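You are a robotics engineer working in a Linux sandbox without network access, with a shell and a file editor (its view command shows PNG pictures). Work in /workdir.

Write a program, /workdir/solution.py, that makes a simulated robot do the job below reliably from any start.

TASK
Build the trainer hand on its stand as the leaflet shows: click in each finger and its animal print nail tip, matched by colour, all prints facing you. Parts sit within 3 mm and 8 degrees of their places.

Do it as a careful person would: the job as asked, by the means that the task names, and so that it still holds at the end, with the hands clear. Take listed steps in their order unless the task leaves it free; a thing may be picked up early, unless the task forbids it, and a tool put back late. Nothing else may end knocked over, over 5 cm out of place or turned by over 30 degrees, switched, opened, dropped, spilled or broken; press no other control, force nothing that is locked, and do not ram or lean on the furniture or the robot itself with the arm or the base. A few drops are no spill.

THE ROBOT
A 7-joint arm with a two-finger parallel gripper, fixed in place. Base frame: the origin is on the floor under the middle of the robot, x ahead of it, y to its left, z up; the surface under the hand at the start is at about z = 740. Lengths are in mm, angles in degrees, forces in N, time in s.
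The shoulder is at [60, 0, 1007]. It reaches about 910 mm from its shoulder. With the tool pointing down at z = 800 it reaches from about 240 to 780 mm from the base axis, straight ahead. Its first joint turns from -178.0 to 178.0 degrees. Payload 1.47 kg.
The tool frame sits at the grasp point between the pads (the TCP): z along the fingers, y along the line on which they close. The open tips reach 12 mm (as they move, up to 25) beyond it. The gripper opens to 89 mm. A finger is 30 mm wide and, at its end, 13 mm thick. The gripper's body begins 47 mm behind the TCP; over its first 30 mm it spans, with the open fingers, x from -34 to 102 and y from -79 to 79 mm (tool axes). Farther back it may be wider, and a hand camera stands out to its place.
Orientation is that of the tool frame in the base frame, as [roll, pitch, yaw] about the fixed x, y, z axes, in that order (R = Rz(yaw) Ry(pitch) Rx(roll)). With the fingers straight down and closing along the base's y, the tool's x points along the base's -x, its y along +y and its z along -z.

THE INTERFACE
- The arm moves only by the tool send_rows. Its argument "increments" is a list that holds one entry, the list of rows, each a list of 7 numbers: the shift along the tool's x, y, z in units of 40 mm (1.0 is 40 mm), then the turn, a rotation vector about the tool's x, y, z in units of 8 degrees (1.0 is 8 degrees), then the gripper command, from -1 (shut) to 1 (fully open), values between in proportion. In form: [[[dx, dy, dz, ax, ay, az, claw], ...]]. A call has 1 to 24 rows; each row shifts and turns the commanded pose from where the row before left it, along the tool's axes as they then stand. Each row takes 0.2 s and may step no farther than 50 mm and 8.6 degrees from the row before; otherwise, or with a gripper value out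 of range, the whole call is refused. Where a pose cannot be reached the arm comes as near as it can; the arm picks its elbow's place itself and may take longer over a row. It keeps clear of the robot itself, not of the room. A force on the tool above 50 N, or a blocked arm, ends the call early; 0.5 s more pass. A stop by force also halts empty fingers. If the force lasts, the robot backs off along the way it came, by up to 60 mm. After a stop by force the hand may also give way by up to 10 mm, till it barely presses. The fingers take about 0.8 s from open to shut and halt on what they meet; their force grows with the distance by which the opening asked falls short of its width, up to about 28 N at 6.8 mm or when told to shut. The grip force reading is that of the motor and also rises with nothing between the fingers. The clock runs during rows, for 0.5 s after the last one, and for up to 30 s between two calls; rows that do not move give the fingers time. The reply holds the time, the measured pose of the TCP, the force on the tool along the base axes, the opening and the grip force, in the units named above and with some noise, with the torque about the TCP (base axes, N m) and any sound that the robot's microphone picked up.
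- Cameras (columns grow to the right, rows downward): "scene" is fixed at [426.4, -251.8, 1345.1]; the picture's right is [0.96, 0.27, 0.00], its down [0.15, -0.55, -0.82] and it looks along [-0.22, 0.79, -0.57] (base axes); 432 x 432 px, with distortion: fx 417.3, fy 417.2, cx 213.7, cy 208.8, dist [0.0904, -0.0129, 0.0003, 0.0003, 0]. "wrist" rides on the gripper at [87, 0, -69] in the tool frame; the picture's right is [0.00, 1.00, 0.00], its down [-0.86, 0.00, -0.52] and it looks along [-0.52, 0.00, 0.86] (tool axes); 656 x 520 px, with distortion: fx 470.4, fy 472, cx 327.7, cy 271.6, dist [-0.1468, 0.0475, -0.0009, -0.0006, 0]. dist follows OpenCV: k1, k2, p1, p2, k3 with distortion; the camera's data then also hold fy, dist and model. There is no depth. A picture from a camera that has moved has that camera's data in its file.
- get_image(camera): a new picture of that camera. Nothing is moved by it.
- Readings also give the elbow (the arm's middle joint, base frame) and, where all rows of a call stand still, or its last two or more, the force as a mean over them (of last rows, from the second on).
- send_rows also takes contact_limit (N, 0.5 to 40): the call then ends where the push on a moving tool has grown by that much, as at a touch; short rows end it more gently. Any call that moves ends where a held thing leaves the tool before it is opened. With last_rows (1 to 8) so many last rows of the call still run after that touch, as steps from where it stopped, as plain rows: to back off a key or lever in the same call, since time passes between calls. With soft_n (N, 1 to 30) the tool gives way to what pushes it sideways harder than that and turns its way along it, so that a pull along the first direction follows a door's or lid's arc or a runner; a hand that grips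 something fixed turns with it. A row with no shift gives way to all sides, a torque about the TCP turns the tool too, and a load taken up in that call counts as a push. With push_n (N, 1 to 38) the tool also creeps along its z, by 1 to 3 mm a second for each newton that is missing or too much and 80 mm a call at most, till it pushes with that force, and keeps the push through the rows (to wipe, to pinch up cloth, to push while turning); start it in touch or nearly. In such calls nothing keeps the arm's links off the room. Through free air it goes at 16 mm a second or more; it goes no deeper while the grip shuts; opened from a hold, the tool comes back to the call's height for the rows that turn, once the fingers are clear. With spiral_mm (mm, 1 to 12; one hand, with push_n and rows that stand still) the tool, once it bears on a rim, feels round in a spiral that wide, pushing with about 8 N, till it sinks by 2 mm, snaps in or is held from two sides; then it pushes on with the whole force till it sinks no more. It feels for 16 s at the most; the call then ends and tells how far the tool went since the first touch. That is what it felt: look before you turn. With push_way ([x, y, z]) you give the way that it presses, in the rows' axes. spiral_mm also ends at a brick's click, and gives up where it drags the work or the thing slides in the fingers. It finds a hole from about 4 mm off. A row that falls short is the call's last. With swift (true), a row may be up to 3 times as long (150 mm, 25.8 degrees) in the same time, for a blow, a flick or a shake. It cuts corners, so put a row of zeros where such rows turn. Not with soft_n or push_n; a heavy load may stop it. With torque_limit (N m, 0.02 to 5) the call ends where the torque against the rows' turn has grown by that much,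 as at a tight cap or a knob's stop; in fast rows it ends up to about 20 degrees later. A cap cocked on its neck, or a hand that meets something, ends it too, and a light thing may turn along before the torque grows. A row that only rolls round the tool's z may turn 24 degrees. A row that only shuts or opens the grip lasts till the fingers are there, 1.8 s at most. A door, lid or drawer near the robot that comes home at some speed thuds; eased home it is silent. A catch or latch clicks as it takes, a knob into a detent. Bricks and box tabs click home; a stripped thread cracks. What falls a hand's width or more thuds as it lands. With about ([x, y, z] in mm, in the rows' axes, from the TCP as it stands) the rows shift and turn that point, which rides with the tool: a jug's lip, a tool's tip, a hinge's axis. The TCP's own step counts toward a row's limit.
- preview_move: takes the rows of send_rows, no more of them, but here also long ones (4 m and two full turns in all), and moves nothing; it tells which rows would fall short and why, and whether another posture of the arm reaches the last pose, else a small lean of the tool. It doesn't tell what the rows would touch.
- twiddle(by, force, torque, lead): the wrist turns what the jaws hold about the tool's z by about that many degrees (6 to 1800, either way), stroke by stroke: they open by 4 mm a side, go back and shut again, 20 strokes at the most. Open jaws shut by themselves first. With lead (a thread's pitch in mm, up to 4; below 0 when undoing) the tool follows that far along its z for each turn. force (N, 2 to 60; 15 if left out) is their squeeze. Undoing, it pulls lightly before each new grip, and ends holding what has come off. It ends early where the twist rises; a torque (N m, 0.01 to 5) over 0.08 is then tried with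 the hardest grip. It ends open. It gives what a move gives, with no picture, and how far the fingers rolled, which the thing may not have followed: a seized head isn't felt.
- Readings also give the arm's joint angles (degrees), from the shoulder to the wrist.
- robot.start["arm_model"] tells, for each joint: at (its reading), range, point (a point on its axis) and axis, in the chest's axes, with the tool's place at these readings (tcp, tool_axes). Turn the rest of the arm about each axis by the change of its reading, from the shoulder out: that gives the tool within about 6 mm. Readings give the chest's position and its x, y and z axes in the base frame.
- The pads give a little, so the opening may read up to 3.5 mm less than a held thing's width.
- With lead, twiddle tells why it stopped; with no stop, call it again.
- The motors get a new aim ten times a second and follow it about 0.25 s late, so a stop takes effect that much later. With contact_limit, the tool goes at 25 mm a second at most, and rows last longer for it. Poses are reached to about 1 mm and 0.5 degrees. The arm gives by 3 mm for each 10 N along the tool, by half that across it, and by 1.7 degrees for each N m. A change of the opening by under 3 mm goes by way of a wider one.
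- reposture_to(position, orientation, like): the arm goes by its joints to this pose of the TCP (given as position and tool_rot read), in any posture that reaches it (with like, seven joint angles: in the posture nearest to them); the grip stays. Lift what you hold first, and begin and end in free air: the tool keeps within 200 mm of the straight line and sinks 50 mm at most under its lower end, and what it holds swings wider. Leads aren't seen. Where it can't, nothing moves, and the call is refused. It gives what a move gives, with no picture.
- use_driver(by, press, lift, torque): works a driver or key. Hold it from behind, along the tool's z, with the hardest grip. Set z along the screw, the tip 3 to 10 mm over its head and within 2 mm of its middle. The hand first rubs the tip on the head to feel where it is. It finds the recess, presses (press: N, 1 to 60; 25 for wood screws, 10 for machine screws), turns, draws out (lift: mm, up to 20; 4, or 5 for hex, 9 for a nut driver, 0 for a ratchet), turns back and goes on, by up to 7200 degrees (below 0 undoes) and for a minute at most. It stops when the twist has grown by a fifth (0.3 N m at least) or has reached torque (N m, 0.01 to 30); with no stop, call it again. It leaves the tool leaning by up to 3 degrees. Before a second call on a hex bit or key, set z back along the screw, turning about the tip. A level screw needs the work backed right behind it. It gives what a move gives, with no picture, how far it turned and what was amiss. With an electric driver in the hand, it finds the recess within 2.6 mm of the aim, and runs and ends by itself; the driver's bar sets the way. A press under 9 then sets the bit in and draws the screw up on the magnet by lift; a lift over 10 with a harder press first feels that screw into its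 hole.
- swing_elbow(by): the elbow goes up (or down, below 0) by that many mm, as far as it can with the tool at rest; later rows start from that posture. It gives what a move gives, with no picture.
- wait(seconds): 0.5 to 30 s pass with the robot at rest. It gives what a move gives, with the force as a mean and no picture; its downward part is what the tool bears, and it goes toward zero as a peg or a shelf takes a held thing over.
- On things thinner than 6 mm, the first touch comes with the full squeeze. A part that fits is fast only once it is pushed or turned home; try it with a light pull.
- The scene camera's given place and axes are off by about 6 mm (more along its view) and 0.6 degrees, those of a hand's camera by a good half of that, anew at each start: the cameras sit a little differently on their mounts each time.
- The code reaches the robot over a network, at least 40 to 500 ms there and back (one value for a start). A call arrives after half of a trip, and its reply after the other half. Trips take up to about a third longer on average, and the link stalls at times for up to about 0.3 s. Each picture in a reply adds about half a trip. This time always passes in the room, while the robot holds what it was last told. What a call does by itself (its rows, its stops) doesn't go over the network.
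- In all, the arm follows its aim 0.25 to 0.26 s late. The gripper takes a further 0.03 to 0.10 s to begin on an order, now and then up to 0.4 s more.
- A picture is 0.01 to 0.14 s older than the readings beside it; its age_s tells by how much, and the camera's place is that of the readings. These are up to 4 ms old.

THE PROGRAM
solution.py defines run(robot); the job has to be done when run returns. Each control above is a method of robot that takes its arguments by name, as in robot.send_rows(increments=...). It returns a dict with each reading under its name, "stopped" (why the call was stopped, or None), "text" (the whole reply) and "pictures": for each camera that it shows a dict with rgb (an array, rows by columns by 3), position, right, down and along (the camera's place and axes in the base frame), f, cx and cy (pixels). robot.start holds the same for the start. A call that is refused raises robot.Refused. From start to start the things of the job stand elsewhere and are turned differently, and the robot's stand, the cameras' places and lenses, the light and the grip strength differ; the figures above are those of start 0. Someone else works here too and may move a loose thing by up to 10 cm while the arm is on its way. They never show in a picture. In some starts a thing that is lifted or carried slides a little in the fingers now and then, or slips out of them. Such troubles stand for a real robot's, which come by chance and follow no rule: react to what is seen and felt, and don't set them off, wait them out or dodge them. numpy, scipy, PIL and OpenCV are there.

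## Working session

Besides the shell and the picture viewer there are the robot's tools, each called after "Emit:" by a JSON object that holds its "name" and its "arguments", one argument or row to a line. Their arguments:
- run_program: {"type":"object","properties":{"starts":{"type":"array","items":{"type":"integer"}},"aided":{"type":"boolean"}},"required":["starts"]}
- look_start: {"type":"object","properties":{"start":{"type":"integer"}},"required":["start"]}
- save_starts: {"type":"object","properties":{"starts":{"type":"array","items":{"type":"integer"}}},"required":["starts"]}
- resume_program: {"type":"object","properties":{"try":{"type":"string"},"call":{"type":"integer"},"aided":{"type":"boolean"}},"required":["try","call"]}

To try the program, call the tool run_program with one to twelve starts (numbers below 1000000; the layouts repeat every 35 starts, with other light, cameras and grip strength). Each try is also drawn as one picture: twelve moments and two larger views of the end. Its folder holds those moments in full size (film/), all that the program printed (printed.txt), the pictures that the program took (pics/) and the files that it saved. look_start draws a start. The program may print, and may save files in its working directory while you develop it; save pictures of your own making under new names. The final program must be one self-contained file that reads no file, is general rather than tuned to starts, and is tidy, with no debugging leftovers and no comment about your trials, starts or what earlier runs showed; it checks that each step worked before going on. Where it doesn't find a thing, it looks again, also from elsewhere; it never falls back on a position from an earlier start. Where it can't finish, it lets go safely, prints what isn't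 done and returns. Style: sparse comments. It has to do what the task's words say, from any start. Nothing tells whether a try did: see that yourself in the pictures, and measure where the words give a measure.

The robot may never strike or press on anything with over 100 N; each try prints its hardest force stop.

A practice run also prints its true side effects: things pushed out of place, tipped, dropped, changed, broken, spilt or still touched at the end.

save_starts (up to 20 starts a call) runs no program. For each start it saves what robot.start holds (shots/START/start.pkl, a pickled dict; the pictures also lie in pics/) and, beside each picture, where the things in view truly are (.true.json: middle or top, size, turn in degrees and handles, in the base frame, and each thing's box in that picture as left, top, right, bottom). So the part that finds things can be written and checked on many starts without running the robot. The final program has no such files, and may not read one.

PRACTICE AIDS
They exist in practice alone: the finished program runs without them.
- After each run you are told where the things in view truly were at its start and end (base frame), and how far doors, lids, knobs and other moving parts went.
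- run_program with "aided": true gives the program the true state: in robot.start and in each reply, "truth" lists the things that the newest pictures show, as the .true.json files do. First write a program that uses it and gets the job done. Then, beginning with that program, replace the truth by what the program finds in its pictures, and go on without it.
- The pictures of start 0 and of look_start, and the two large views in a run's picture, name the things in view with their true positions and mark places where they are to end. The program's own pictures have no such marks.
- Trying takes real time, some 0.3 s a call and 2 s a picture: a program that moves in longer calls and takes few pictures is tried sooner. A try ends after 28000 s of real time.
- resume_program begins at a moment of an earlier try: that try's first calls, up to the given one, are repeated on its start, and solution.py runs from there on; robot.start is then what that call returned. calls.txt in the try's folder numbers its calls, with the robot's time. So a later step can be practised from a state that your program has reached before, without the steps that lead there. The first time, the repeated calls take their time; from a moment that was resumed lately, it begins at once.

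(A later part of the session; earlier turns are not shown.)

```bash
cd /workdir/dev; ls; cat build.sh; cat devrun.py; cat stress.txt; wc -l src/*.py; ls /tmp/*.py /tmp/py /tmp/lg /tmp/om 2>/dev/null
```

```text
__pycache__
arm.py
base.py
body.pkl
build.sh
cal.pkl
collect.py
devrun.py
exp1.py
exp10.py
exp2.py
exp3.py
exp4.py
exp5.py
exp6.py
exp7.py
exp8.py
exp9.py
fing.pkl
fit_fingers.py
fit_nail.py
fit_palm.py
harness.py
joint.py
labels.pkl
layouts.py
lib.py
mont.py
shape.py
simplan.py
src
stress.txt
sub.py
tools
vis.py
#!/bin/bash
cd /workdir/dev; cat src/*.py > lib.py
from harness import *
import lib,os,traceback
OUT=None; SET=[]
def log(*a): print(*a,file=OUT,flush=True)
def fm(x,d=1): return '['+' '.join('%.*f'%(d,v) for v in x)+']'
def true(t):
    if t.name not in TRUE: return ''
    n,x=TRUE[t.name]; return 'TRUE@%d %s y%.0f t%.0f'%(n,fm(x['centre'],0),x['yaw'],x['tilt'])
def instrument():
    n=[0]
    oi=Bench.inspect
    def inspect(s,t,views,look_alikes=False):
        T0=t.T; m0=t.middle; r=oi(s,t,views,look_alikes)
        if len(views)==1:
            n[0]+=1
            try:
                im=overlay(views[0],[t],s.known()); c=np.clip(views[0].pixels(apply(views[0].parent(t),t.middle))*2,[300,300],[1012,740]).astype(int)
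                cv2.imwrite('o%03d.jpg'%n[0],im[c[1]-300:c[1]+300,c[0]-300:c[0]+300][::-1,::-1,::-1])
            except Exception as e: log('overlay',e)
        log('   see#%d %s %.2f d%s r%s'%(n[0],t.name,r,fm(t.middle-m0),fm(turn_of(inv(T0)@t.T))),'held' if t.held else '')
        return r
    Bench.inspect=inspect
    ol=Bench.locate
    def locate(s,t,*a,**k):
        r=ol(s,t,*a,**k); log('   locate',t.name,r and (fm(t.middle,0),round(bearing(t.T[:,0])),fm(t.T[2,:3],2),t.base and t.base.name),true(t)); return r
    Bench.locate=locate
    om=Job.moves
    def moves(s,p,*a,**k):
        t0=time.time(); r=om(s,p,*a,**k)
        if getattr(s,'dry',0): return r
        if not p.held or not r or time.time()-t0>4: log(' plan',p.name,[('%s t%d w%.0f c%.1f'%(b.name if b else 'table',np.degrees(np.arccos(-g.T[2,2])),g.width,g.cost)) for g,b,T in r],'%.1fs'%(time.time()-t0))
        return r
    Job.moves=moves
    osh=Job.shut_in
    def shut_in(s):
        s.dry=1; t0=time.time(); r=osh(s); s.dry=0; log(' shut_in',[p.name for p in r],'%.0fs'%(time.time()-t0)); return r
    Job.shut_in=shut_in
    def wrapm(name):
        o=getattr(Job,name)
        def f(s,*a,**k):
            log('%s %s @%.0fs call %d'%(name.upper(),' '.join(x.name for x in (s.load,)+a if isinstance(x,Thing)),s.arm.reply['clock'],s.arm.robot.n))
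            if s.table is not None: pickle.dump(state_of(s),open('state%d.pkl'%s.arm.robot.n,'wb'))
            try: return o(s,*a,**k)
            except Trouble as e: log('  !! TROUBLE',e,brief(s.arm)); raise
            finally:
                if name=='survey' and s.table is not None: pickle.dump(({t.name:(t.T,t.base and t.base.name) for t in s.bench.things},s.table,s.bench.room,s.arm.mount),open('bench%d.pkl'%s.surveys,'wb'))
        setattr(Job,name,f)
    for name in('survey','take','place','face_front','check_hand','put_down','examine','drag'): wrapm(name)
    os_=Arm.settle
    def settle(s,T,*a,**k):
        n0=s.robot.n; os_(s,T,*a,**k); SET.append((s.robot.n-n0,distance(s.T,T),angle(s.T,T)))
    Arm.settle=settle
    of=Arm.follow
    def follow(s,path,**o):
        r=of(s,path,**o)
        if o: s.peak=[v for k,v in s.reply.items() if k.startswith('hardest')]
        if o or not r or (len(path)<=3 and s.width==0 and all(T is path[0] for T in path) and s.reply['gripper_force']>5 and getattr(s,'_w',1)!=0):
            log('     ',{k:v for k,v in o.items() if k!='push_way'},'dz%.1f'%(s.T[2,3]-path[-1][2,3]),*(['pk',str(s.peak[0])[:5]] if o and s.peak else []),brief(s))
        s._w=s.width
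        return r
    Arm.follow=follow
def stress(robot,odds):
    rng=np.random.default_rng(int(abs(robot.start['pictures']['wrist']['f'])*1000)+odds.get('seed',0)); done=set(); op=Job.place
    def place(s,base,T):
        p,A=s.load,s.arm; kind='N' if p in s.bench.nails else 'F' if p in s.bench.fingers else 'P'
        if p not in done:
            done.add(p)
            if rng.random()<odds.get(kind,0):
                goal=shifted(T,UP*40)@inv(p.T); legs=A.route(goal,s.bench.hazards(),p) or []
                f=max(rng.uniform(-.3,1.05),0); top=max([L[0][2,3] for L in legs]+[A.aim[2,3]])
                if f>0:
                    q=A.aim[:3,3]*(1-f)+goal[:3,3]*f; q[2]=A.aim[2,3]+(top-A.aim[2,3])*min(1,f*4)
                    A.travel(pose(q,(A.aim if f<.5 else goal)[:3,:3]),s.bench.hazards(),p)
                log('DROP',p.name,'f%.2f'%f,fm(A.T[:3,3],0)); A.grip(min(A.opening+12,OPEN)); A.grip(0,2); s.check_load()
        return op(s,base,T)
    Job.place=place
def run(robot):
    global OUT
    OUT=open('out.txt','w'); robot=Spy(robot); instrument(); stress(robot,eval(open('/workdir/dev/stress.txt').read())); t0=time.time()
    J=Job(robot)
    try: J.build()
    except Exception: log(traceback.format_exc()); print(traceback.format_exc()[-600:])
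    B=J.bench
    for t in B.fingers+B.nails:
        if t.fast and t.T is not None: log('  rel',t.name,fm(untwist(inv(B.home(t)[1])@t.local)))
    S=np.array(SET+[(1,0,0)]); log('settle calls %.1f err mean %.2f max %.2f ang %.2f max %.2f'%(S[:,0].mean(),S[:,1].mean(),S[:,1].max(),S[:,2].mean(),S[:,2].max()))
    log('END real %.0fs cpu %.0fs'%(time.time()-t0,time.process_time()))
dict(N=1,seed=1)
    95 src/a_geometry.py
   250 src/b_models.py
   280 src/c_vision.py
   284 src/d_arm.py
   288 src/e_bench.py
   280 src/f_plan.py
   623 src/g_job.py
  2100 total
/tmp/a1.py
/tmp/a2.py
/tmp/b1.py
/tmp/b2.py
/tmp/c1.py
/tmp/c2.py
/tmp/callno.py
/tmp/d1.py
/tmp/d2.py
/tmp/d3.py
/tmp/d4.py
/tmp/d5.py
/tmp/d6.py
/tmp/e.py
/tmp/e1.py
/tmp/e2.py
/tmp/e3.py
/tmp/e4.py
/tmp/e5.py
/tmp/e6.py
/tmp/e7.py
/tmp/e8.py
/tmp/ed.py
/tmp/ex.py
/tmp/h1.py
/tmp/h2.py
/tmp/h3.py
/tmp/ins.py
/tmp/j1.py
/tmp/j2.py
/tmp/j3.py
/tmp/k1.py
/tmp/k2.py
/tmp/lg
/tmp/m.py
/tmp/m1.py
/tmp/m2.py
/tmp/om
/tmp/pf.py
/tmp/py
/tmp/q1.py
/tmp/q10.py
/tmp/q2.py
/tmp/q3.py
/tmp/q4.py
/tmp/q5.py
/tmp/q6.py
/tmp/q7.py
/tmp/q8.py
/tmp/q9.py
/tmp/r1.py
/tmp/r2.py
/tmp/s1.py
/tmp/st.py
/tmp/sum.py
/tmp/t.py
/tmp/t1.py
/tmp/t2.py
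/tmp/t3.py
/tmp/t4.py
/tmp/t5.py
/tmp/t6.py
/tmp/t7.py
/tmp/w1.py
/tmp/w2.py
/tmp/z1.py
/tmp/z2.py
/tmp/z3.py
```

```bash
cd /workdir/dev; cat src/a_geometry.py src/b_models.py src/d_arm.py
```

```text
"""Builds the trainer hand: palm onto the stand, five fingers, five nail tips.

Part frames: x runs from the thumb to the little finger, the prints face -y, z is up.
"""
from collections import Counter
from contextlib import suppress
from functools import cached_property
from itertools import product

import cv2
import numpy as np
from numpy.linalg import inv, norm
from scipy.spatial import cKDTree
from scipy.spatial.transform import Rotation

TABLE = 740.0
X, Y, UP = np.eye(3)


class Trouble(Exception):
    """A step that could not be done."""


# ---------------------------------------------------------------- geometry

def unit(v):
    return v / (norm(v, axis=-1, keepdims=True) + 1e-12)


def pose(p=(0, 0, 0), R=np.eye(3)):
    T = np.eye(4)
    T[:3, :3], T[:3, 3] = R, p
    return T


def turn(axis, degrees):
    return cv2.Rodrigues(np.radians(degrees) * np.asarray(axis, float))[0]


def turn_of(R):
    return Rotation.from_matrix(R[:3, :3]).as_rotvec(degrees=True)


def twist(x):
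    return pose(x[:3], turn(x[3:], 1))


def untwist(T):
    return np.r_[T[:3, 3], turn_of(T)]


def apply(T, points):
    return np.asarray(points) @ T[:3, :3].T + T[:3, 3]


def shifted(T, by):
    return pose(T[:3, 3] + by, T[:3, :3])


def upright(p, yaw):
    return pose(p, turn(UP, yaw))


def heading(degrees):
    return turn(UP, degrees)[:, 0]


def bearing(v):
    return float(np.degrees(np.arctan2(v[1], v[0])))


def wrap(degrees):
    return (degrees + 180) % 360 - 180


def angle(A, B):
    return norm(turn_of(A[:3, :3].T @ B[:3, :3]))


def distance(A, B):
    return norm(A[:3, 3] - B[:3, 3])


def between(A, B, step=40, turn_step=8):
    shift, spin = B[:3, 3] - A[:3, 3], turn_of(A[:3, :3].T @ B[:3, :3])
    n = int(max(norm(shift) / step, norm(spin) / turn_step) - 1e-6) + 1
    return [pose(A[:3, 3] + shift * t, A[:3, :3] @ turn(spin, t)) for t in np.arange(1, n + 1) / n]


def box_cloud(low, high, step):
    axes = [np.linspace(a, b, int((b - a) / step) + 2) for a, b in zip(low, high)]
    grid = np.stack(np.meshgrid(*axes), -1).reshape(-1, 3)
    return grid[(np.isclose(grid, low) | np.isclose(grid, high)).any(1)]


# ---------------------------------------------------------------- the kit's shapes

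YELLOW, WHITE, ORANGE, GREEN, PINK, SKIN, GREY, DARK, HOLE, HAND, TOP, OTHER, UNKNOWN = range(13)
FINGER_NAMES = ["thumb", "index finger", "middle finger", "ring finger", "little finger"]
PRINT_NAMES = ["leopard", "zebra", "tiger", "snake", "cheetah"]

STAND_TOP, STAND_PEG = 18.0, 43.0
SOCKETS = np.array([[-62.4, 0, 83.7], [-33.2, 0, 121], [-11, 0, 124], [11.2, 0, 121], [33.4, 0, 118]])
SOCKET_RADII = [11.6, 10.6, 10.5, 10.3, 9.9]
# height, middle, half width and half thickness
PALM_BODY = [(0, 0, 29.5, 21.5), (10, -0.5, 27.8, 20.5), (20, -1.5, 29.1, 19.8), (30, -3, 30.9, 19.3),
             (40, -2.2, 35.2, 18.7), (55, -0.7, 40.3, 17.7), (70, 0, 43.4, 16), (85, 0, 44.9, 13.9),
             (104, 0, 44.6, 9.1)]

FINGER_PEG, BAND, DOME, LEDGE, NAIL_BED, SLOT_Y = 13.0, 6.1, 9.2, 17.6, -2.7, -4.2
FINGER_LENGTHS = [50.5, 65.6, 73.3, 67.2, 50.7]
BAND_RADII = [11.3, 10.1, 10.2, 10.0, 9.4]
# middle line and radius at equal steps from the band to the dome
FINGER_BENDS = [[-1.2, -3.4, -5.5, -7.7, -9.1, -9.4, -9.4, -9.4, -9.4],
                [-0.2, -1.5, -2.4, -3.6, -4.4, -4.7, -4.7, -4.7, -4.7],
                [0.0, -0.2, -0.5, -0.6, -0.8, -0.9, -0.9, -0.9, -0.9],
                [0.3, 0.6, 1.0, 1.4, 1.7, 1.9, 1.9, 1.9, 1.9],
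                [1.4, 2.8, 4.4, 6.2, 7.3, 7.5, 7.5, 7.5, 7.5]]
FINGER_RADII = [[11.1, 11.0, 11.3, 10.7, 9.6, 9.0, 8.9, 8.7, 8.5],
                [10.2, 9.7, 10.3, 9.9, 9.2, 8.9, 8.8, 8.6, 8.1],
                [10.2, 10.0, 10.3, 9.9, 9.2, 9.0, 8.8, 8.6, 8.1],
                [9.7, 9.6, 10.0, 9.5, 8.9, 8.9, 8.7, 8.6, 8.1],
                [9.2, 9.7, 9.8, 9.1, 9.1, 8.9, 8.8, 8.6, 8.3]]

NAIL_LENGTH, NAIL_TAB = 29.1, 7.0
NAIL_WIDTHS = [(0, 6.1), (2.9, 6.7), (7.3, 6.9), (13.1, 6.9), (18.1, 6.8), (22.2, 6.3), (25.4, 5.0),
               (27.7, 3.2), (28.8, 1.5), (NAIL_LENGTH, 0.5)]
HOLDER_TOP = 20.0
FINGER_HOLDER, TIP_HOLDER = (112, 24), (85.3, 20)
FINGER_PITCH, TIP_PITCH = 44.5, 35.5


class Mesh:
    """Triangles with a material each; 'plain' ones hide things but give no edges to match."""

    def __init__(self):
        self.V, self.F = np.zeros((0, 3)), np.zeros((0, 3), int)
        self.material, self.plain = np.zeros(0, int), np.zeros(0, bool)

    def loft(self, rings, material, plain=False):
        k, n = np.shape(rings)[:2]
        row = len(self.V) + np.arange(k - 1)[:, None] * n
        a, b = row + np.arange(n), row + (np.arange(n) + 1) % n
        faces = np.stack([np.stack([a, b, b + n], -1), np.stack([a, b + n, a + n], -1)], 2)
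        self.V = np.vstack([self.V, np.reshape(rings, (-1, 3))])
        self.F = np.vstack([self.F, faces.reshape(-1, 3)])
        self.material = np.r_[self.material, np.repeat(np.broadcast_to(material, k - 1), 2 * n)]
        self.plain = np.r_[self.plain, np.repeat(np.broadcast_to(plain, k - 1), 2 * n)]
        return self

    def block(self, x, y, a, b, low, high, material, plain=False):
        sizes = [(low, 0), (low, 1), (high, 1), (high, 0)]
        return self.loft([oblong(x, y, z, a * s, b * s, 4) for z, s in sizes], material, plain)

    def done(self, crease=40):
        _, first, index = np.unique(np.round(self.V, 4) + 0.0, axis=0, return_index=True, return_inverse=True)
        F = first[index.ravel()][self.F]
        N = np.cross(self.V[F[:, 1]] - self.V[F[:, 0]], self.V[F[:, 2]] - self.V[F[:, 0]])
        real = norm(N, axis=1) > 1e-7
        self.F, self.material, self.plain = F[real], self.material[real], self.plain[real]
        self.N, self.area = unit(N[real]), norm(N[real], axis=1) / 2
        edges = np.sort(np.stack([self.F, np.roll(self.F, -1, 1)], -1).reshape(-1, 2), 1)
        order = np.lexsort(edges.T)
        edges, face = edges[order], order // 3
        pair = np.flatnonzero((edges[1:] == edges[:-1]).all(1))
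        pair = pair[~self.plain[face[pair]] & ~self.plain[face[pair + 1]]]
        self.edges, self.sides = edges[pair], np.stack([face[pair], face[pair + 1]], 1)
        a, b = self.sides.T
        bent = (self.N[a] * self.N[b]).sum(1) < np.cos(np.radians(crease))
        self.sharp = bent | (self.material[a] != self.material[b])
        self.middle = (self.V.min(0) + self.V.max(0)) / 2
        self.radius = norm(self.V - self.middle, axis=1).max()
        return self

    def samples(self, n):
        """Points spread over the surface, and their faces."""
        total = np.cumsum(self.area)
        face = np.searchsorted(total, (np.arange(n) + 0.5) / n * total[-1])
        weights = np.random.default_rng(0).dirichlet(np.ones(3), n)
        return (self.V[self.F[face]] * weights[..., None]).sum(1), face

    def facing(self, eye):
        return ((eye - self.V[self.F[:, 0]]) * self.N).sum(1) > 0

    def cast(self, to_camera, rays):
        """The first face that each ray (x/z, y/z) meets, and its depth."""
        face, depth = np.full(len(rays), -1), np.full(len(rays), np.inf)
        V = apply(to_camera, self.V)
        f = np.flatnonzero(self.facing(inv(to_camera)[:3, 3]) & (V[self.F, 2].min(1) > 5))
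        if not len(f):
            return face, depth
        z = V[self.F[f], 2]
        corners = V[self.F[f], :2] / z[..., None]
        low, high = corners.min(1), corners.max(1)
        near = np.flatnonzero(((rays >= low.min(0)) & (rays <= high.max(0))).all(1))
        x, y = rays[near, :1], rays[near, 1:]
        i, j = np.nonzero((x >= low[:, 0]) & (x <= high[:, 0]) & (y >= low[:, 1]) & (y <= high[:, 1]))
        i = near[i]
        d = corners[j] - rays[i, None]
        a, b = np.roll(d, -1, 1), np.roll(d, -2, 1)
        w = a[..., 0] * b[..., 1] - a[..., 1] * b[..., 0]
        w = w / (w.sum(1, keepdims=True) + 1e-30)
        inside = (w >= -1e-9).all(1) & (w.sum(1) > 0.5)
        i, j = i[inside], j[inside]
        hit = 1 / (w[inside] / z[j]).sum(1)
        order = np.argsort(-hit)
        face[i[order]], depth[i[order]] = f[j[order]], hit[order]
        return face, depth


def oval(x, y, z, a, b, n=32, power=1.0):
    t = (np.arange(n) + 0.5) * 2 * np.pi / n
    c, s = np.cos(t), np.sin(t)
    return np.stack([x + a * np.sign(c) * abs(c) ** power, y + b * np.sign(s) * abs(s) ** power, np.full(n, z)], 1)


def circle(x, z, r, n=32):
    return oval(x, 0, z, r, r, n)


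def oblong(x, y, z, a, b, n=32):
    return oval(x, y, z, a, b, n, 0)


def stand_mesh():
    disc = [circle(0, z, r, 64) for z, r in ((0, 60), (STAND_TOP - 2, 60), (STAND_TOP, 58), (STAND_TOP, 0))]
    peg = [(STAND_TOP, 9.15, 5.4), (STAND_PEG - 2, 9.15, 5.4), (STAND_PEG, 6.85, 3.1), (STAND_PEG, 0, 0)]
    return Mesh().loft(disc, DARK).loft([oblong(0, 0, *ring, 4) for ring in peg], GREY).done(47)


def palm_mesh():
    body = [(0, 0, 0, 0)] + PALM_BODY + [(PALM_BODY[-1][0], 0, 0, 0)]
    mesh = Mesh().loft([oval(x, 0, z, a, b, power=0.77) for z, x, a, b in body], SKIN)
    slant = turn(Y, -52.7)
    mesh.loft([circle(0, 0, r) @ slant.T + [x, 0, z] for x, z, r in ((-28, 41.2, 16.5), (-62, 67.1, 12))], SKIN, True)
    for colour, ((x, _, z), r) in enumerate(zip(SOCKETS, SOCKET_RADII)):
        low = z - 21 if colour == YELLOW else 92
        rings = [circle(x, low, 0), circle(x, low, r), circle(x, z - 6.2, r), circle(x, z, r),
                 oblong(x, 0, z, 6.05, 4.75), oblong(x, 0, z - 1, 5.1, 3.8), oblong(x, 0, z - 2, 5.1, 3.8),
                 oblong(x, 0, z - 13, 5.1, 3.8), oblong(x, 0, z - 13, 0, 0)]
        mesh.loft(rings, [SKIN, SKIN, colour, SKIN, SKIN, HOLE, HOLE, HOLE], [False] * 6 + [True] * 2)
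    return mesh.done()


def slot_of(colour):
    return np.array([FINGER_BENDS[colour][-1], SLOT_Y, FINGER_LENGTHS[colour] - LEDGE])


def finger_mesh(colour):
    slot, top = slot_of(colour), FINGER_LENGTHS[colour] - DOME
    knots = np.linspace(BAND, top, 9)
    rings = [oblong(0, 0, z, a, b) for z, a, b in
             ((-FINGER_PEG, 0, 0), (-FINGER_PEG, 3.35, 2.25), (1.4 - FINGER_PEG, 4.5, 3.4), (0, 4.5, 3.4))]
    rings += [circle(0, z, BAND_RADII[colour]) for z in (0, BAND)]
    below = [(z, 1) for z in np.r_[knots[knots < slot[2] - 1], slot[2]]]
    above = [(z, 1) for z in (slot[2], (slot[2] + top) / 2)]
    above += [(top + DOME * np.sin(a), np.cos(a)) for a in np.linspace(0, np.pi / 2, 7)]
    for k, (z, scale) in enumerate(below + above):
        r = scale * np.interp(z, knots, FINGER_RADII[colour])
        rings.append(oval(np.interp(z, knots, FINGER_BENDS[colour]), 0, z, r, 0.98 * r))
        if k >= len(below):
            rings[-1][:, 1] = np.maximum(rings[-1][:, 1], NAIL_BED)
    materials = [GREY, GREY, GREY, SKIN, colour, colour] + [SKIN] * (len(rings) - 7)
    mouth = [oblong(slot[0], slot[1], slot[2] + 0.02, a, b, 4) for a, b in ((3.7, 1.25), (0, 0))]
    under = oblong(slot[0], slot[1], slot[2], 3.7, 1.25, 4)
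    return Mesh().loft(rings, materials).loft([under] + mouth, HOLE).done()


def nail_mesh(colour):
    rings = []
    for z, half in NAIL_WIDTHS:
        x = np.linspace(-half, half, 9)
        y = -1.94 + 3.07 * (x / 7) ** 2 + 0.2 * (z / NAIL_LENGTH) ** 2
        rings.append(np.c_[np.r_[x, x[::-1]], np.r_[y, y[::-1] + 0.9], np.full(18, z)])
    rings = [(rings[0] + rings[0][::-1]) / 2] + rings + [(rings[-1] + rings[-1][::-1]) / 2]
    return Mesh().loft(rings, colour).block(0, 0, 3.25, 1.0, -NAIL_TAB, 4, GREY).done(170)


def holder_mesh(size):
    return Mesh().block(0, 0, *size, 0, HOLDER_TOP, DARK).done()


class Thing:
    """A part with its pose T, in the base frame or, while it is held, in the tool frame; it rides on its base."""

    def __init__(self, name, mesh, colour=None, rolls=(), stands=True):
        self.name, self.mesh, self.colour = name, mesh, colour
        self.put(None)
        self.points = mesh.samples(int(np.clip(mesh.area.sum() / 10, 200, 2500)))[0]
        self.skin = np.vstack([mesh.V, mesh.samples(5000)[0]])
        self.main = np.bincount(mesh.material, mesh.area).argmax()
        self.rests = [np.eye(4)] * stands + [self.lying(roll) for roll in rolls]
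        self.probes = self.make_probes()

    def put(self, T, base=None, held=None):
        self.base, self.held, self.fast, self.views = base, held, False, []
        self.T = T

    @property
    def T(self):
        frame = self.base.T if self.base else np.eye(4)
        return None if frame is None or self.local is None else frame @ self.local

    @T.setter
    def T(self, T):
        self.local = inv(self.base.T) @ T if self.base else T

    @property
    def root(self):
        """The thing that this one is fast to, directly or through others, or else itself."""
        return self.base.root if self.fast else self

    def lying(self, roll):
        centre = self.points.mean(0)
        turns = [turn(X, pitch) @ turn(UP, roll) for pitch in range(70, 111)]
        R = min(turns, key=lambda R: ((centre - self.mesh.V) @ R[2]).max())
        return pose([0, 0, -(self.mesh.V @ R[2]).min()], R)

    def make_probes(self, n=150):
        """Points, normals and materials: of the body, of its coloured marks, and of a halo round it."""
        rng = np.random.default_rng(1)
        P, face = self.mesh.samples(8000)
        N, material, tree = self.mesh.N[face], self.mesh.material[face], cKDTree(P)
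        bare = tree.query(P + 8 * N)[0] > 6.5
        groups = [bare & (material == self.main), bare & (material < SKIN) & (material != self.main)]
        groups = [rng.permutation(np.flatnonzero(g))[:n] for g in groups if g.any()]
        out = unit(rng.normal(size=(5 * n, 3)))
        around = self.mesh.middle + 1.5 * (rng.permutation(P)[:5 * n] - self.mesh.middle) + self.mesh.radius * out
        away, nearest = tree.query(around)
        halo = np.flatnonzero(away > 0.3 * self.mesh.radius)
        out = unit(around - P[nearest])[halo]
        return [(P[g], N[g], material[g]) for g in groups] + [(P[nearest[halo]] + 3.5 * out, out, None)]

    @property
    def middle(self):
        return apply(self.T, self.mesh.middle)

    @property
    def cloud(self):
        return apply(self.T, self.points)

    @property
    def standing(self):
        return self.T[2, 2] > (0.994 if self.base else 0.9)

# ---------------------------------------------------------------- the arm

OPEN, REACH = 89.0, 722.0


def tip_reach(opening):
    """How far the jaws' tips lie beyond the TCP."""
    return np.sqrt(55 ** 2 - (opening / 2 - 9) ** 2) - 29.8


def hand_boxes(opening):
    """Middles and half sizes of boxes round the hand, in the tool frame; the first four are the jaws."""
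    y, z = max(opening, 0) / 2, tip_reach(opening)
    boxes = []
    for a, b in (([-15, y, z - 40], [15, y + 13, z]), ([-19, y, z - 50], [19, y + 24, z - 28]),
                 ([-19, 0, -75], [19, max(y + 35, 58), z - 45])):
        boxes += [(a, b), ([a[0], -b[1], a[2]], [b[0], -a[1], b[2]])]
    boxes += [([-33, -52, -80], [33, 52, -47]), ([-40, -56, -175], [40, 56, -80]), ([70, -18, -105], [110, 18, -62]),
              ([30, -10, -125], [80, 10, -85]), ([-58, -25, -125], [-30, 25, -76])]
    boxes = np.array(boxes, float)
    return boxes.mean(1), (boxes[:, 1] - boxes[:, 0]) / 2


def jaws_mesh(opening):
    """The jaws as they look: a pad on a plate, with a rib and a link behind it."""
    mesh, y, z = Mesh(), max(opening, 0) / 2 + 0.3, tip_reach(opening)
    for side in (-1, 1):
        mesh.block(0, side * (y + 1.1), 14.7, 1.1, z - 40, z - 1.0, HAND)
        mesh.block(0, side * (y + 4.8), 15.3, 2.6, z - 18, z - 1.45, HAND)
        mesh.block(0, side * (y + 5.6), 15.6, 3.5, z - 40, z - 17.9, HAND, True)
        mesh.block(0, side * (y + 12), 19, 12, z - 50, z - 38, HAND, True)
    return mesh.done(170)


def hand_heights(T, opening):
    """How far each of the hand's boxes is above the table."""
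    middle, half = hand_boxes(opening)
    return T[..., 2, :3] @ middle.T - abs(T[..., 2, :3]) @ half.T + T[..., 2, 3:] - TABLE


def hand_gap(T, opening, cloud, most=40):
    """The least distance of the hand from the cloud."""
    middle, half = hand_boxes(opening)
    P = (cloud - T[:3, 3]) @ T[:3, :3]
    P = P[(abs(P - [26, 0, -75]) < np.array([84, 80, 101]) + most).all(1)]
    for m, h in zip(middle, half):
        d = abs(P - m) - h
        most = norm(np.maximum(d[d.max(1) < most], 0), axis=1).min(initial=most)
    return most


class Kinematics:
    def __init__(self, start):
        model, chest, axes = start["arm_model"], np.array(start["chest position"]), np.array(start["chest axes"]).T
        self.at = np.radians(model["at"])
        self.low, self.high = np.radians(np.array(model["range"]) + [4, -4]).T
        self.low[3], self.high[3] = np.radians([30, 160])
        self.points, self.axes = np.array(model["point"]) @ axes.T + chest, unit(np.array(model["axis"]) @ axes.T)
        tool_axes = Rotation.from_matrix(axes @ np.array(model["tool_axes"]).T).as_matrix()
        self.tool = pose(axes @ model["tcp"] + chest, tool_axes)
        self.skew = np.cross(np.eye(3)[None], self.axes[:, None])
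        self.shoulder = self.points[1]

    def forward(self, q):
        """The tool's pose, and a point and the direction of each joint's axis."""
        d = (q - self.at)[:, None, None]
        M = np.tile(np.eye(4), (7, 1, 1))
        M[:, :3, :3] += np.sin(d) * self.skew + (1 - np.cos(d)) * self.skew @ self.skew
        M[:, :3, 3] = self.points - (M[:, :3, :3] @ self.points[..., None])[..., 0]
        for i in range(1, 7):
            M[i] = M[i - 1] @ M[i]
        R = M[:, :3, :3]
        return M[6] @ self.tool, (R @ self.points[..., None])[..., 0] + M[:, :3, 3], (R @ self.axes[..., None])[..., 0]

    def track(self, T, q, rounds=40, relax=4):
        """Joint angles near q that reach T, or None."""
        q = np.clip(q, self.low, self.high)
        for i in range(rounds):
            tool, points, axes = self.forward(q)
            error = np.r_[(T[:3, 3] - tool[:3, 3]) / 300, np.radians(turn_of(T[:3, :3] @ tool[:3, :3].T))]
            if error @ error < 1e-6 and i >= relax:
                return q
            J = np.vstack([np.cross(axes, tool[:3, 3] - points).T / 300, axes.T])
            pull = -q * [0, 0, 0.3, 0, 0.08, 0, 0] * (i < relax)
            for _ in range(2):
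                step = pull + J.T @ np.linalg.solve(J @ J.T + 2e-4 * np.eye(6), error - J @ pull)
                free = ~(((q <= self.low) & (step < 0)) | ((q >= self.high) & (step > 0)))
                if free.all():
                    break
                J, pull = J * free, pull * free
            q = np.clip(q + step * min(1, 0.5 / (abs(step).max() + 1e-9)), self.low, self.high)
        return None

    def wrist(self, T):
        return T[..., :3, 3] - 247 * T[..., :3, 2] - self.shoulder

    def postures(self, T):
        """Easy postures that reach T, the easiest first."""
        if norm(self.wrist(T)) > REACH:
            return []
        azimuth = bearing(self.wrist(T))
        roll = wrap(azimuth - bearing(T[:3, 0] * (1 - T[2, 2]) + T[:3, 2] * T[2, 0]))
        rolls = [roll] + [roll - np.sign(roll) * 360] * int(abs(roll) > 130)
        found = [self.track(T, np.radians([azimuth, 23, 0, 97, 0, 52, r])) for r in rolls]
        return sorted((q for q in found if q is not None and self.strain(q) < 3), key=self.strain)

    @staticmethod
    def strain(q):
        d = np.degrees(q)
        over = np.maximum([(abs(d[6]) - 150) / 30, (55 - d[3]) / 16, (d[3] - 145) / 15], 0)
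        return (d[2] / 50) ** 2 + (d[4] / 70) ** 2 + over @ over

    def stages(self, a, b):
        """Postures on the way from a to b, between which the tool strays little from a straight line."""
        P = np.array([self.forward(q)[0][:3, 3] for q in np.linspace(a, b, 9)])
        if norm(P - np.linspace(P[0], P[-1], 9), axis=1).max() < 130 and P[:, 2].min() > P[[0, -1], 2].min() - 30:
            return [b]
        return self.stages(a, (a + b) / 2) + self.stages((a + b) / 2, b)

    def drawn_in(self, T):
        """T, shifted towards or away from the shoulder until it is well within reach."""
        d = self.wrist(T)
        r = np.hypot(*d[:2])
        near, far = np.sqrt(max(340 ** 2 - d[2] ** 2, 200 ** 2)), np.sqrt(max(680 ** 2 - d[2] ** 2, 200 ** 2))
        return shifted(T, np.r_[d[:2], 0] / r * (np.clip(r, near, far) - r))

    def links_gap(self, q, cloud):
        """The least distance of the forearm and the wrist from the table and from the cloud."""
        T, points, axes = self.forward(q)
        top, gap = T[:3, 3] - 247 * T[:3, 2], 100
        for a, b, r in ((points[5] - 330 * axes[4], points[5], 75), (points[5], top, 62),
                        (top, T[:3, 3] - 175 * T[:3, 2], 52)):
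            P = cloud[cloud[:, 2] > min(a[2], b[2]) - r - 40] - a
            t = np.clip(P @ (b - a) / ((b - a) @ (b - a)), 0, 1)
            gap = min(gap, min(a[2], b[2]) - r - TABLE, norm(P - t[:, None] * (b - a), axis=1).min(initial=200) - r)
        return gap


class Arm:
    def __init__(self, robot):
        self.robot, self.kin, self.mount = robot, Kinematics(robot.start), np.eye(4)
        self.heard = ""
        self.read(robot.start)
        self.take_aim()
        self.width, self.tint = OPEN, np.zeros(3)

    def read(self, reply):
        self.reply, self.opening, self.q = reply, reply["opening"], np.radians(reply["joint angles"])
        self.T = pose(reply["position"], Rotation.from_euler("xyz", reply["tool_rot"], degrees=True).as_matrix())
        self.force = np.array(reply.get("mean force", reply["force"]))
        self.heard += reply.get("heard") or ""
        return reply

    def take_aim(self):
        self.aim = self.T.copy()

    def bumped(self):
        return "blocked" in (self.reply["stopped"] or "") or any("leant on" in key for key in self.reply)

    def follow(self, path, **options):
        """Runs through the poses; False if the call was stopped or fell short."""
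        for i in range(0, len(path), 24):
            rows = []
            for T in path[i:i + 24]:
                step = untwist(inv(self.aim) @ T) / [40, 40, 40, 8, 8, 8]
                rows.append(step.tolist() + [float(np.clip(2 * self.width / OPEN - 1, -1, 1))])
                self.aim = T
            reply = self.read(self.robot.send_rows(increments=[rows], **options))
            if self.bumped():
                raise Trouble("the arm touched something")
            if reply["stopped"] or any(key.startswith("out of reach") for key in reply):
                self.take_aim()
                return False
        if {"push_n", "soft_n"} & set(options):
            self.take_aim()
        return True

    def line(self, T, step=40, rest=0, **options):
        return self.follow(between(self.aim, T, step) + [T] * rest, **options)

    def settle(self, T, within=0.7, tries=4):
        """Goes to a near pose and corrects what the readings show."""
        self.line(T, 8, rest=1)
        for _ in range(tries):
            if distance(self.T, T) < within and angle(self.T, T) < 0.5:
                break
            self.aim = self.aim @ twist(0.7 * untwist(inv(self.aim) @ self.T))
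            self.line(T, 8, rest=1)

    def stay(self, rows, **options):
        return self.follow([self.aim] * rows, **options)

    def grip(self, width, rows=1):
        self.width = width
        self.stay(rows)

    def swing(self, T, q):
        turned = Rotation.from_matrix(T[:3, :3]).as_euler("xyz", degrees=True).tolist()
        self.read(self.robot.reposture_to(position=T[:3, 3].tolist(), orientation=turned, like=np.degrees(q).tolist()))
        if self.reply["stopped"] or distance(self.T, T) > 3:
            self.take_aim()
            return False
        self.aim = T
        return True

    def gap(self, T, q, cloud, load):
        opening = self.opening if load else self.width
        gap = min(hand_gap(T, opening, cloud), hand_heights(T, opening).min(), self.kin.links_gap(q, cloud))
        if load is not None:
            P = load.cloud[::4] @ T[:3, :3].T + T[:3, 3]
            near = cloud[norm(cloud - P.mean(0), axis=1) < load.mesh.radius + 50]
            gap = min(gap, P[:, 2].min() - TABLE, cKDTree(near).query(P)[0].min() - 2 if len(near) else 50)
        return gap

    def route(self, goal, cloud, load, least_lift=0):
        """Legs to the goal that keep clear of the cloud: (pose, None) is straight, (pose, q) is by the joints."""
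        kin, start = self.kin, self.aim
        ends = kin.postures(goal)
        if not ends:
            return None
        first, last = self.gap(start, self.q, cloud, load), self.gap(goal, ends[0], cloud, load)

        def clear(T, q, margin):
            need = min(margin, first + 0.2 * distance(T, start), last + 0.2 * distance(T, goal)) - 3
            return self.gap(T, q, cloud, load) >= need

        def straight(A, B, q):
            margin = 20 if angle(A, B) > 1 or abs(A[2, 3] - B[2, 3]) < 0.9 * distance(A, B) else 7
            for T in between(A, B, 20):
                q = kin.track(T, q, 12, 1)
                if q is None or not clear(T, q, margin):
                    return None
            return q

        def by_joints(q, end, raised):
            stops = [q, *(np.maximum(s - np.radians(up) * np.eye(7)[1], kin.low) for s, up in zip((q, end), raised) if up), end]
            for a, b in zip(stops, stops[1:]):
                if not all(clear(kin.forward(s)[0], s, 35) for s in np.linspace(a, b, int(abs(b - a).max() / 0.06) + 2)[1:]):
                    return []
            return [s for a, b in zip(stops, stops[1:]) for s in kin.stages(a, b)]

        low, lifts = min(start[2, 3], goal[2, 3]) + least_lift, (0, 30, 60, 100, 150, 200, 260, 320)
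        for raised, lift in product(((0, 0), (0, 12), (12, 12), (0, 25), (25, 25)), lifts):
            A, B = [kin.drawn_in(shifted(T, UP * (low + lift - T[2, 3]))) if low + lift > T[2, 3] + 1 else T
                    for T in (start, goal)]
            q = straight(start, A, self.q)
            if q is None:
                continue
            before, after = [(A, None)] * (A is not start), [(goal, None)] * (B is not goal)
            if angle(A, B) < 50 and not any(raised):
                end = straight(A, B, q)
                end = None if end is None else straight(B, goal, end)
                if end is not None and kin.strain(end) < kin.strain(ends[0]) + 0.4:
                    return before + [(B, None)] + after
            for end in ends:
                above = kin.track(B, end)
                stops = above is not None and straight(B, goal, above) is not None and by_joints(q, above, raised)
                if stops:
                    return before + [(kin.forward(s)[0], s) for s in stops[:-1]] + [(B, above)] + after
        return None

    def travel(self, goal, cloud, load):
        """Goes to the goal; where the robot declines a swing, a higher way is tried."""
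        for least_lift in (0, 80, 160, 260):
            legs = self.route(goal, cloud, load, least_lift)
            with suppress(self.robot.Refused):
                return legs is not None and self.take_legs(legs, load)
        return False

    def take_legs(self, legs, load):
        path = []
        for T, q in legs:
            if q is None:
                path += between(path[-1] if path else self.aim, T, 30 if load else 45)
                continue
            if (path and not self.follow(path)) or not self.swing(T, q):
                return False
            path = []
        return self.follow(path + [legs[-1][0]] * 2)

    def picture(self):
        return View(self.robot.get_image(camera="wrist")["pictures"]["wrist"], self.opening, self.mount, self.tint)
```

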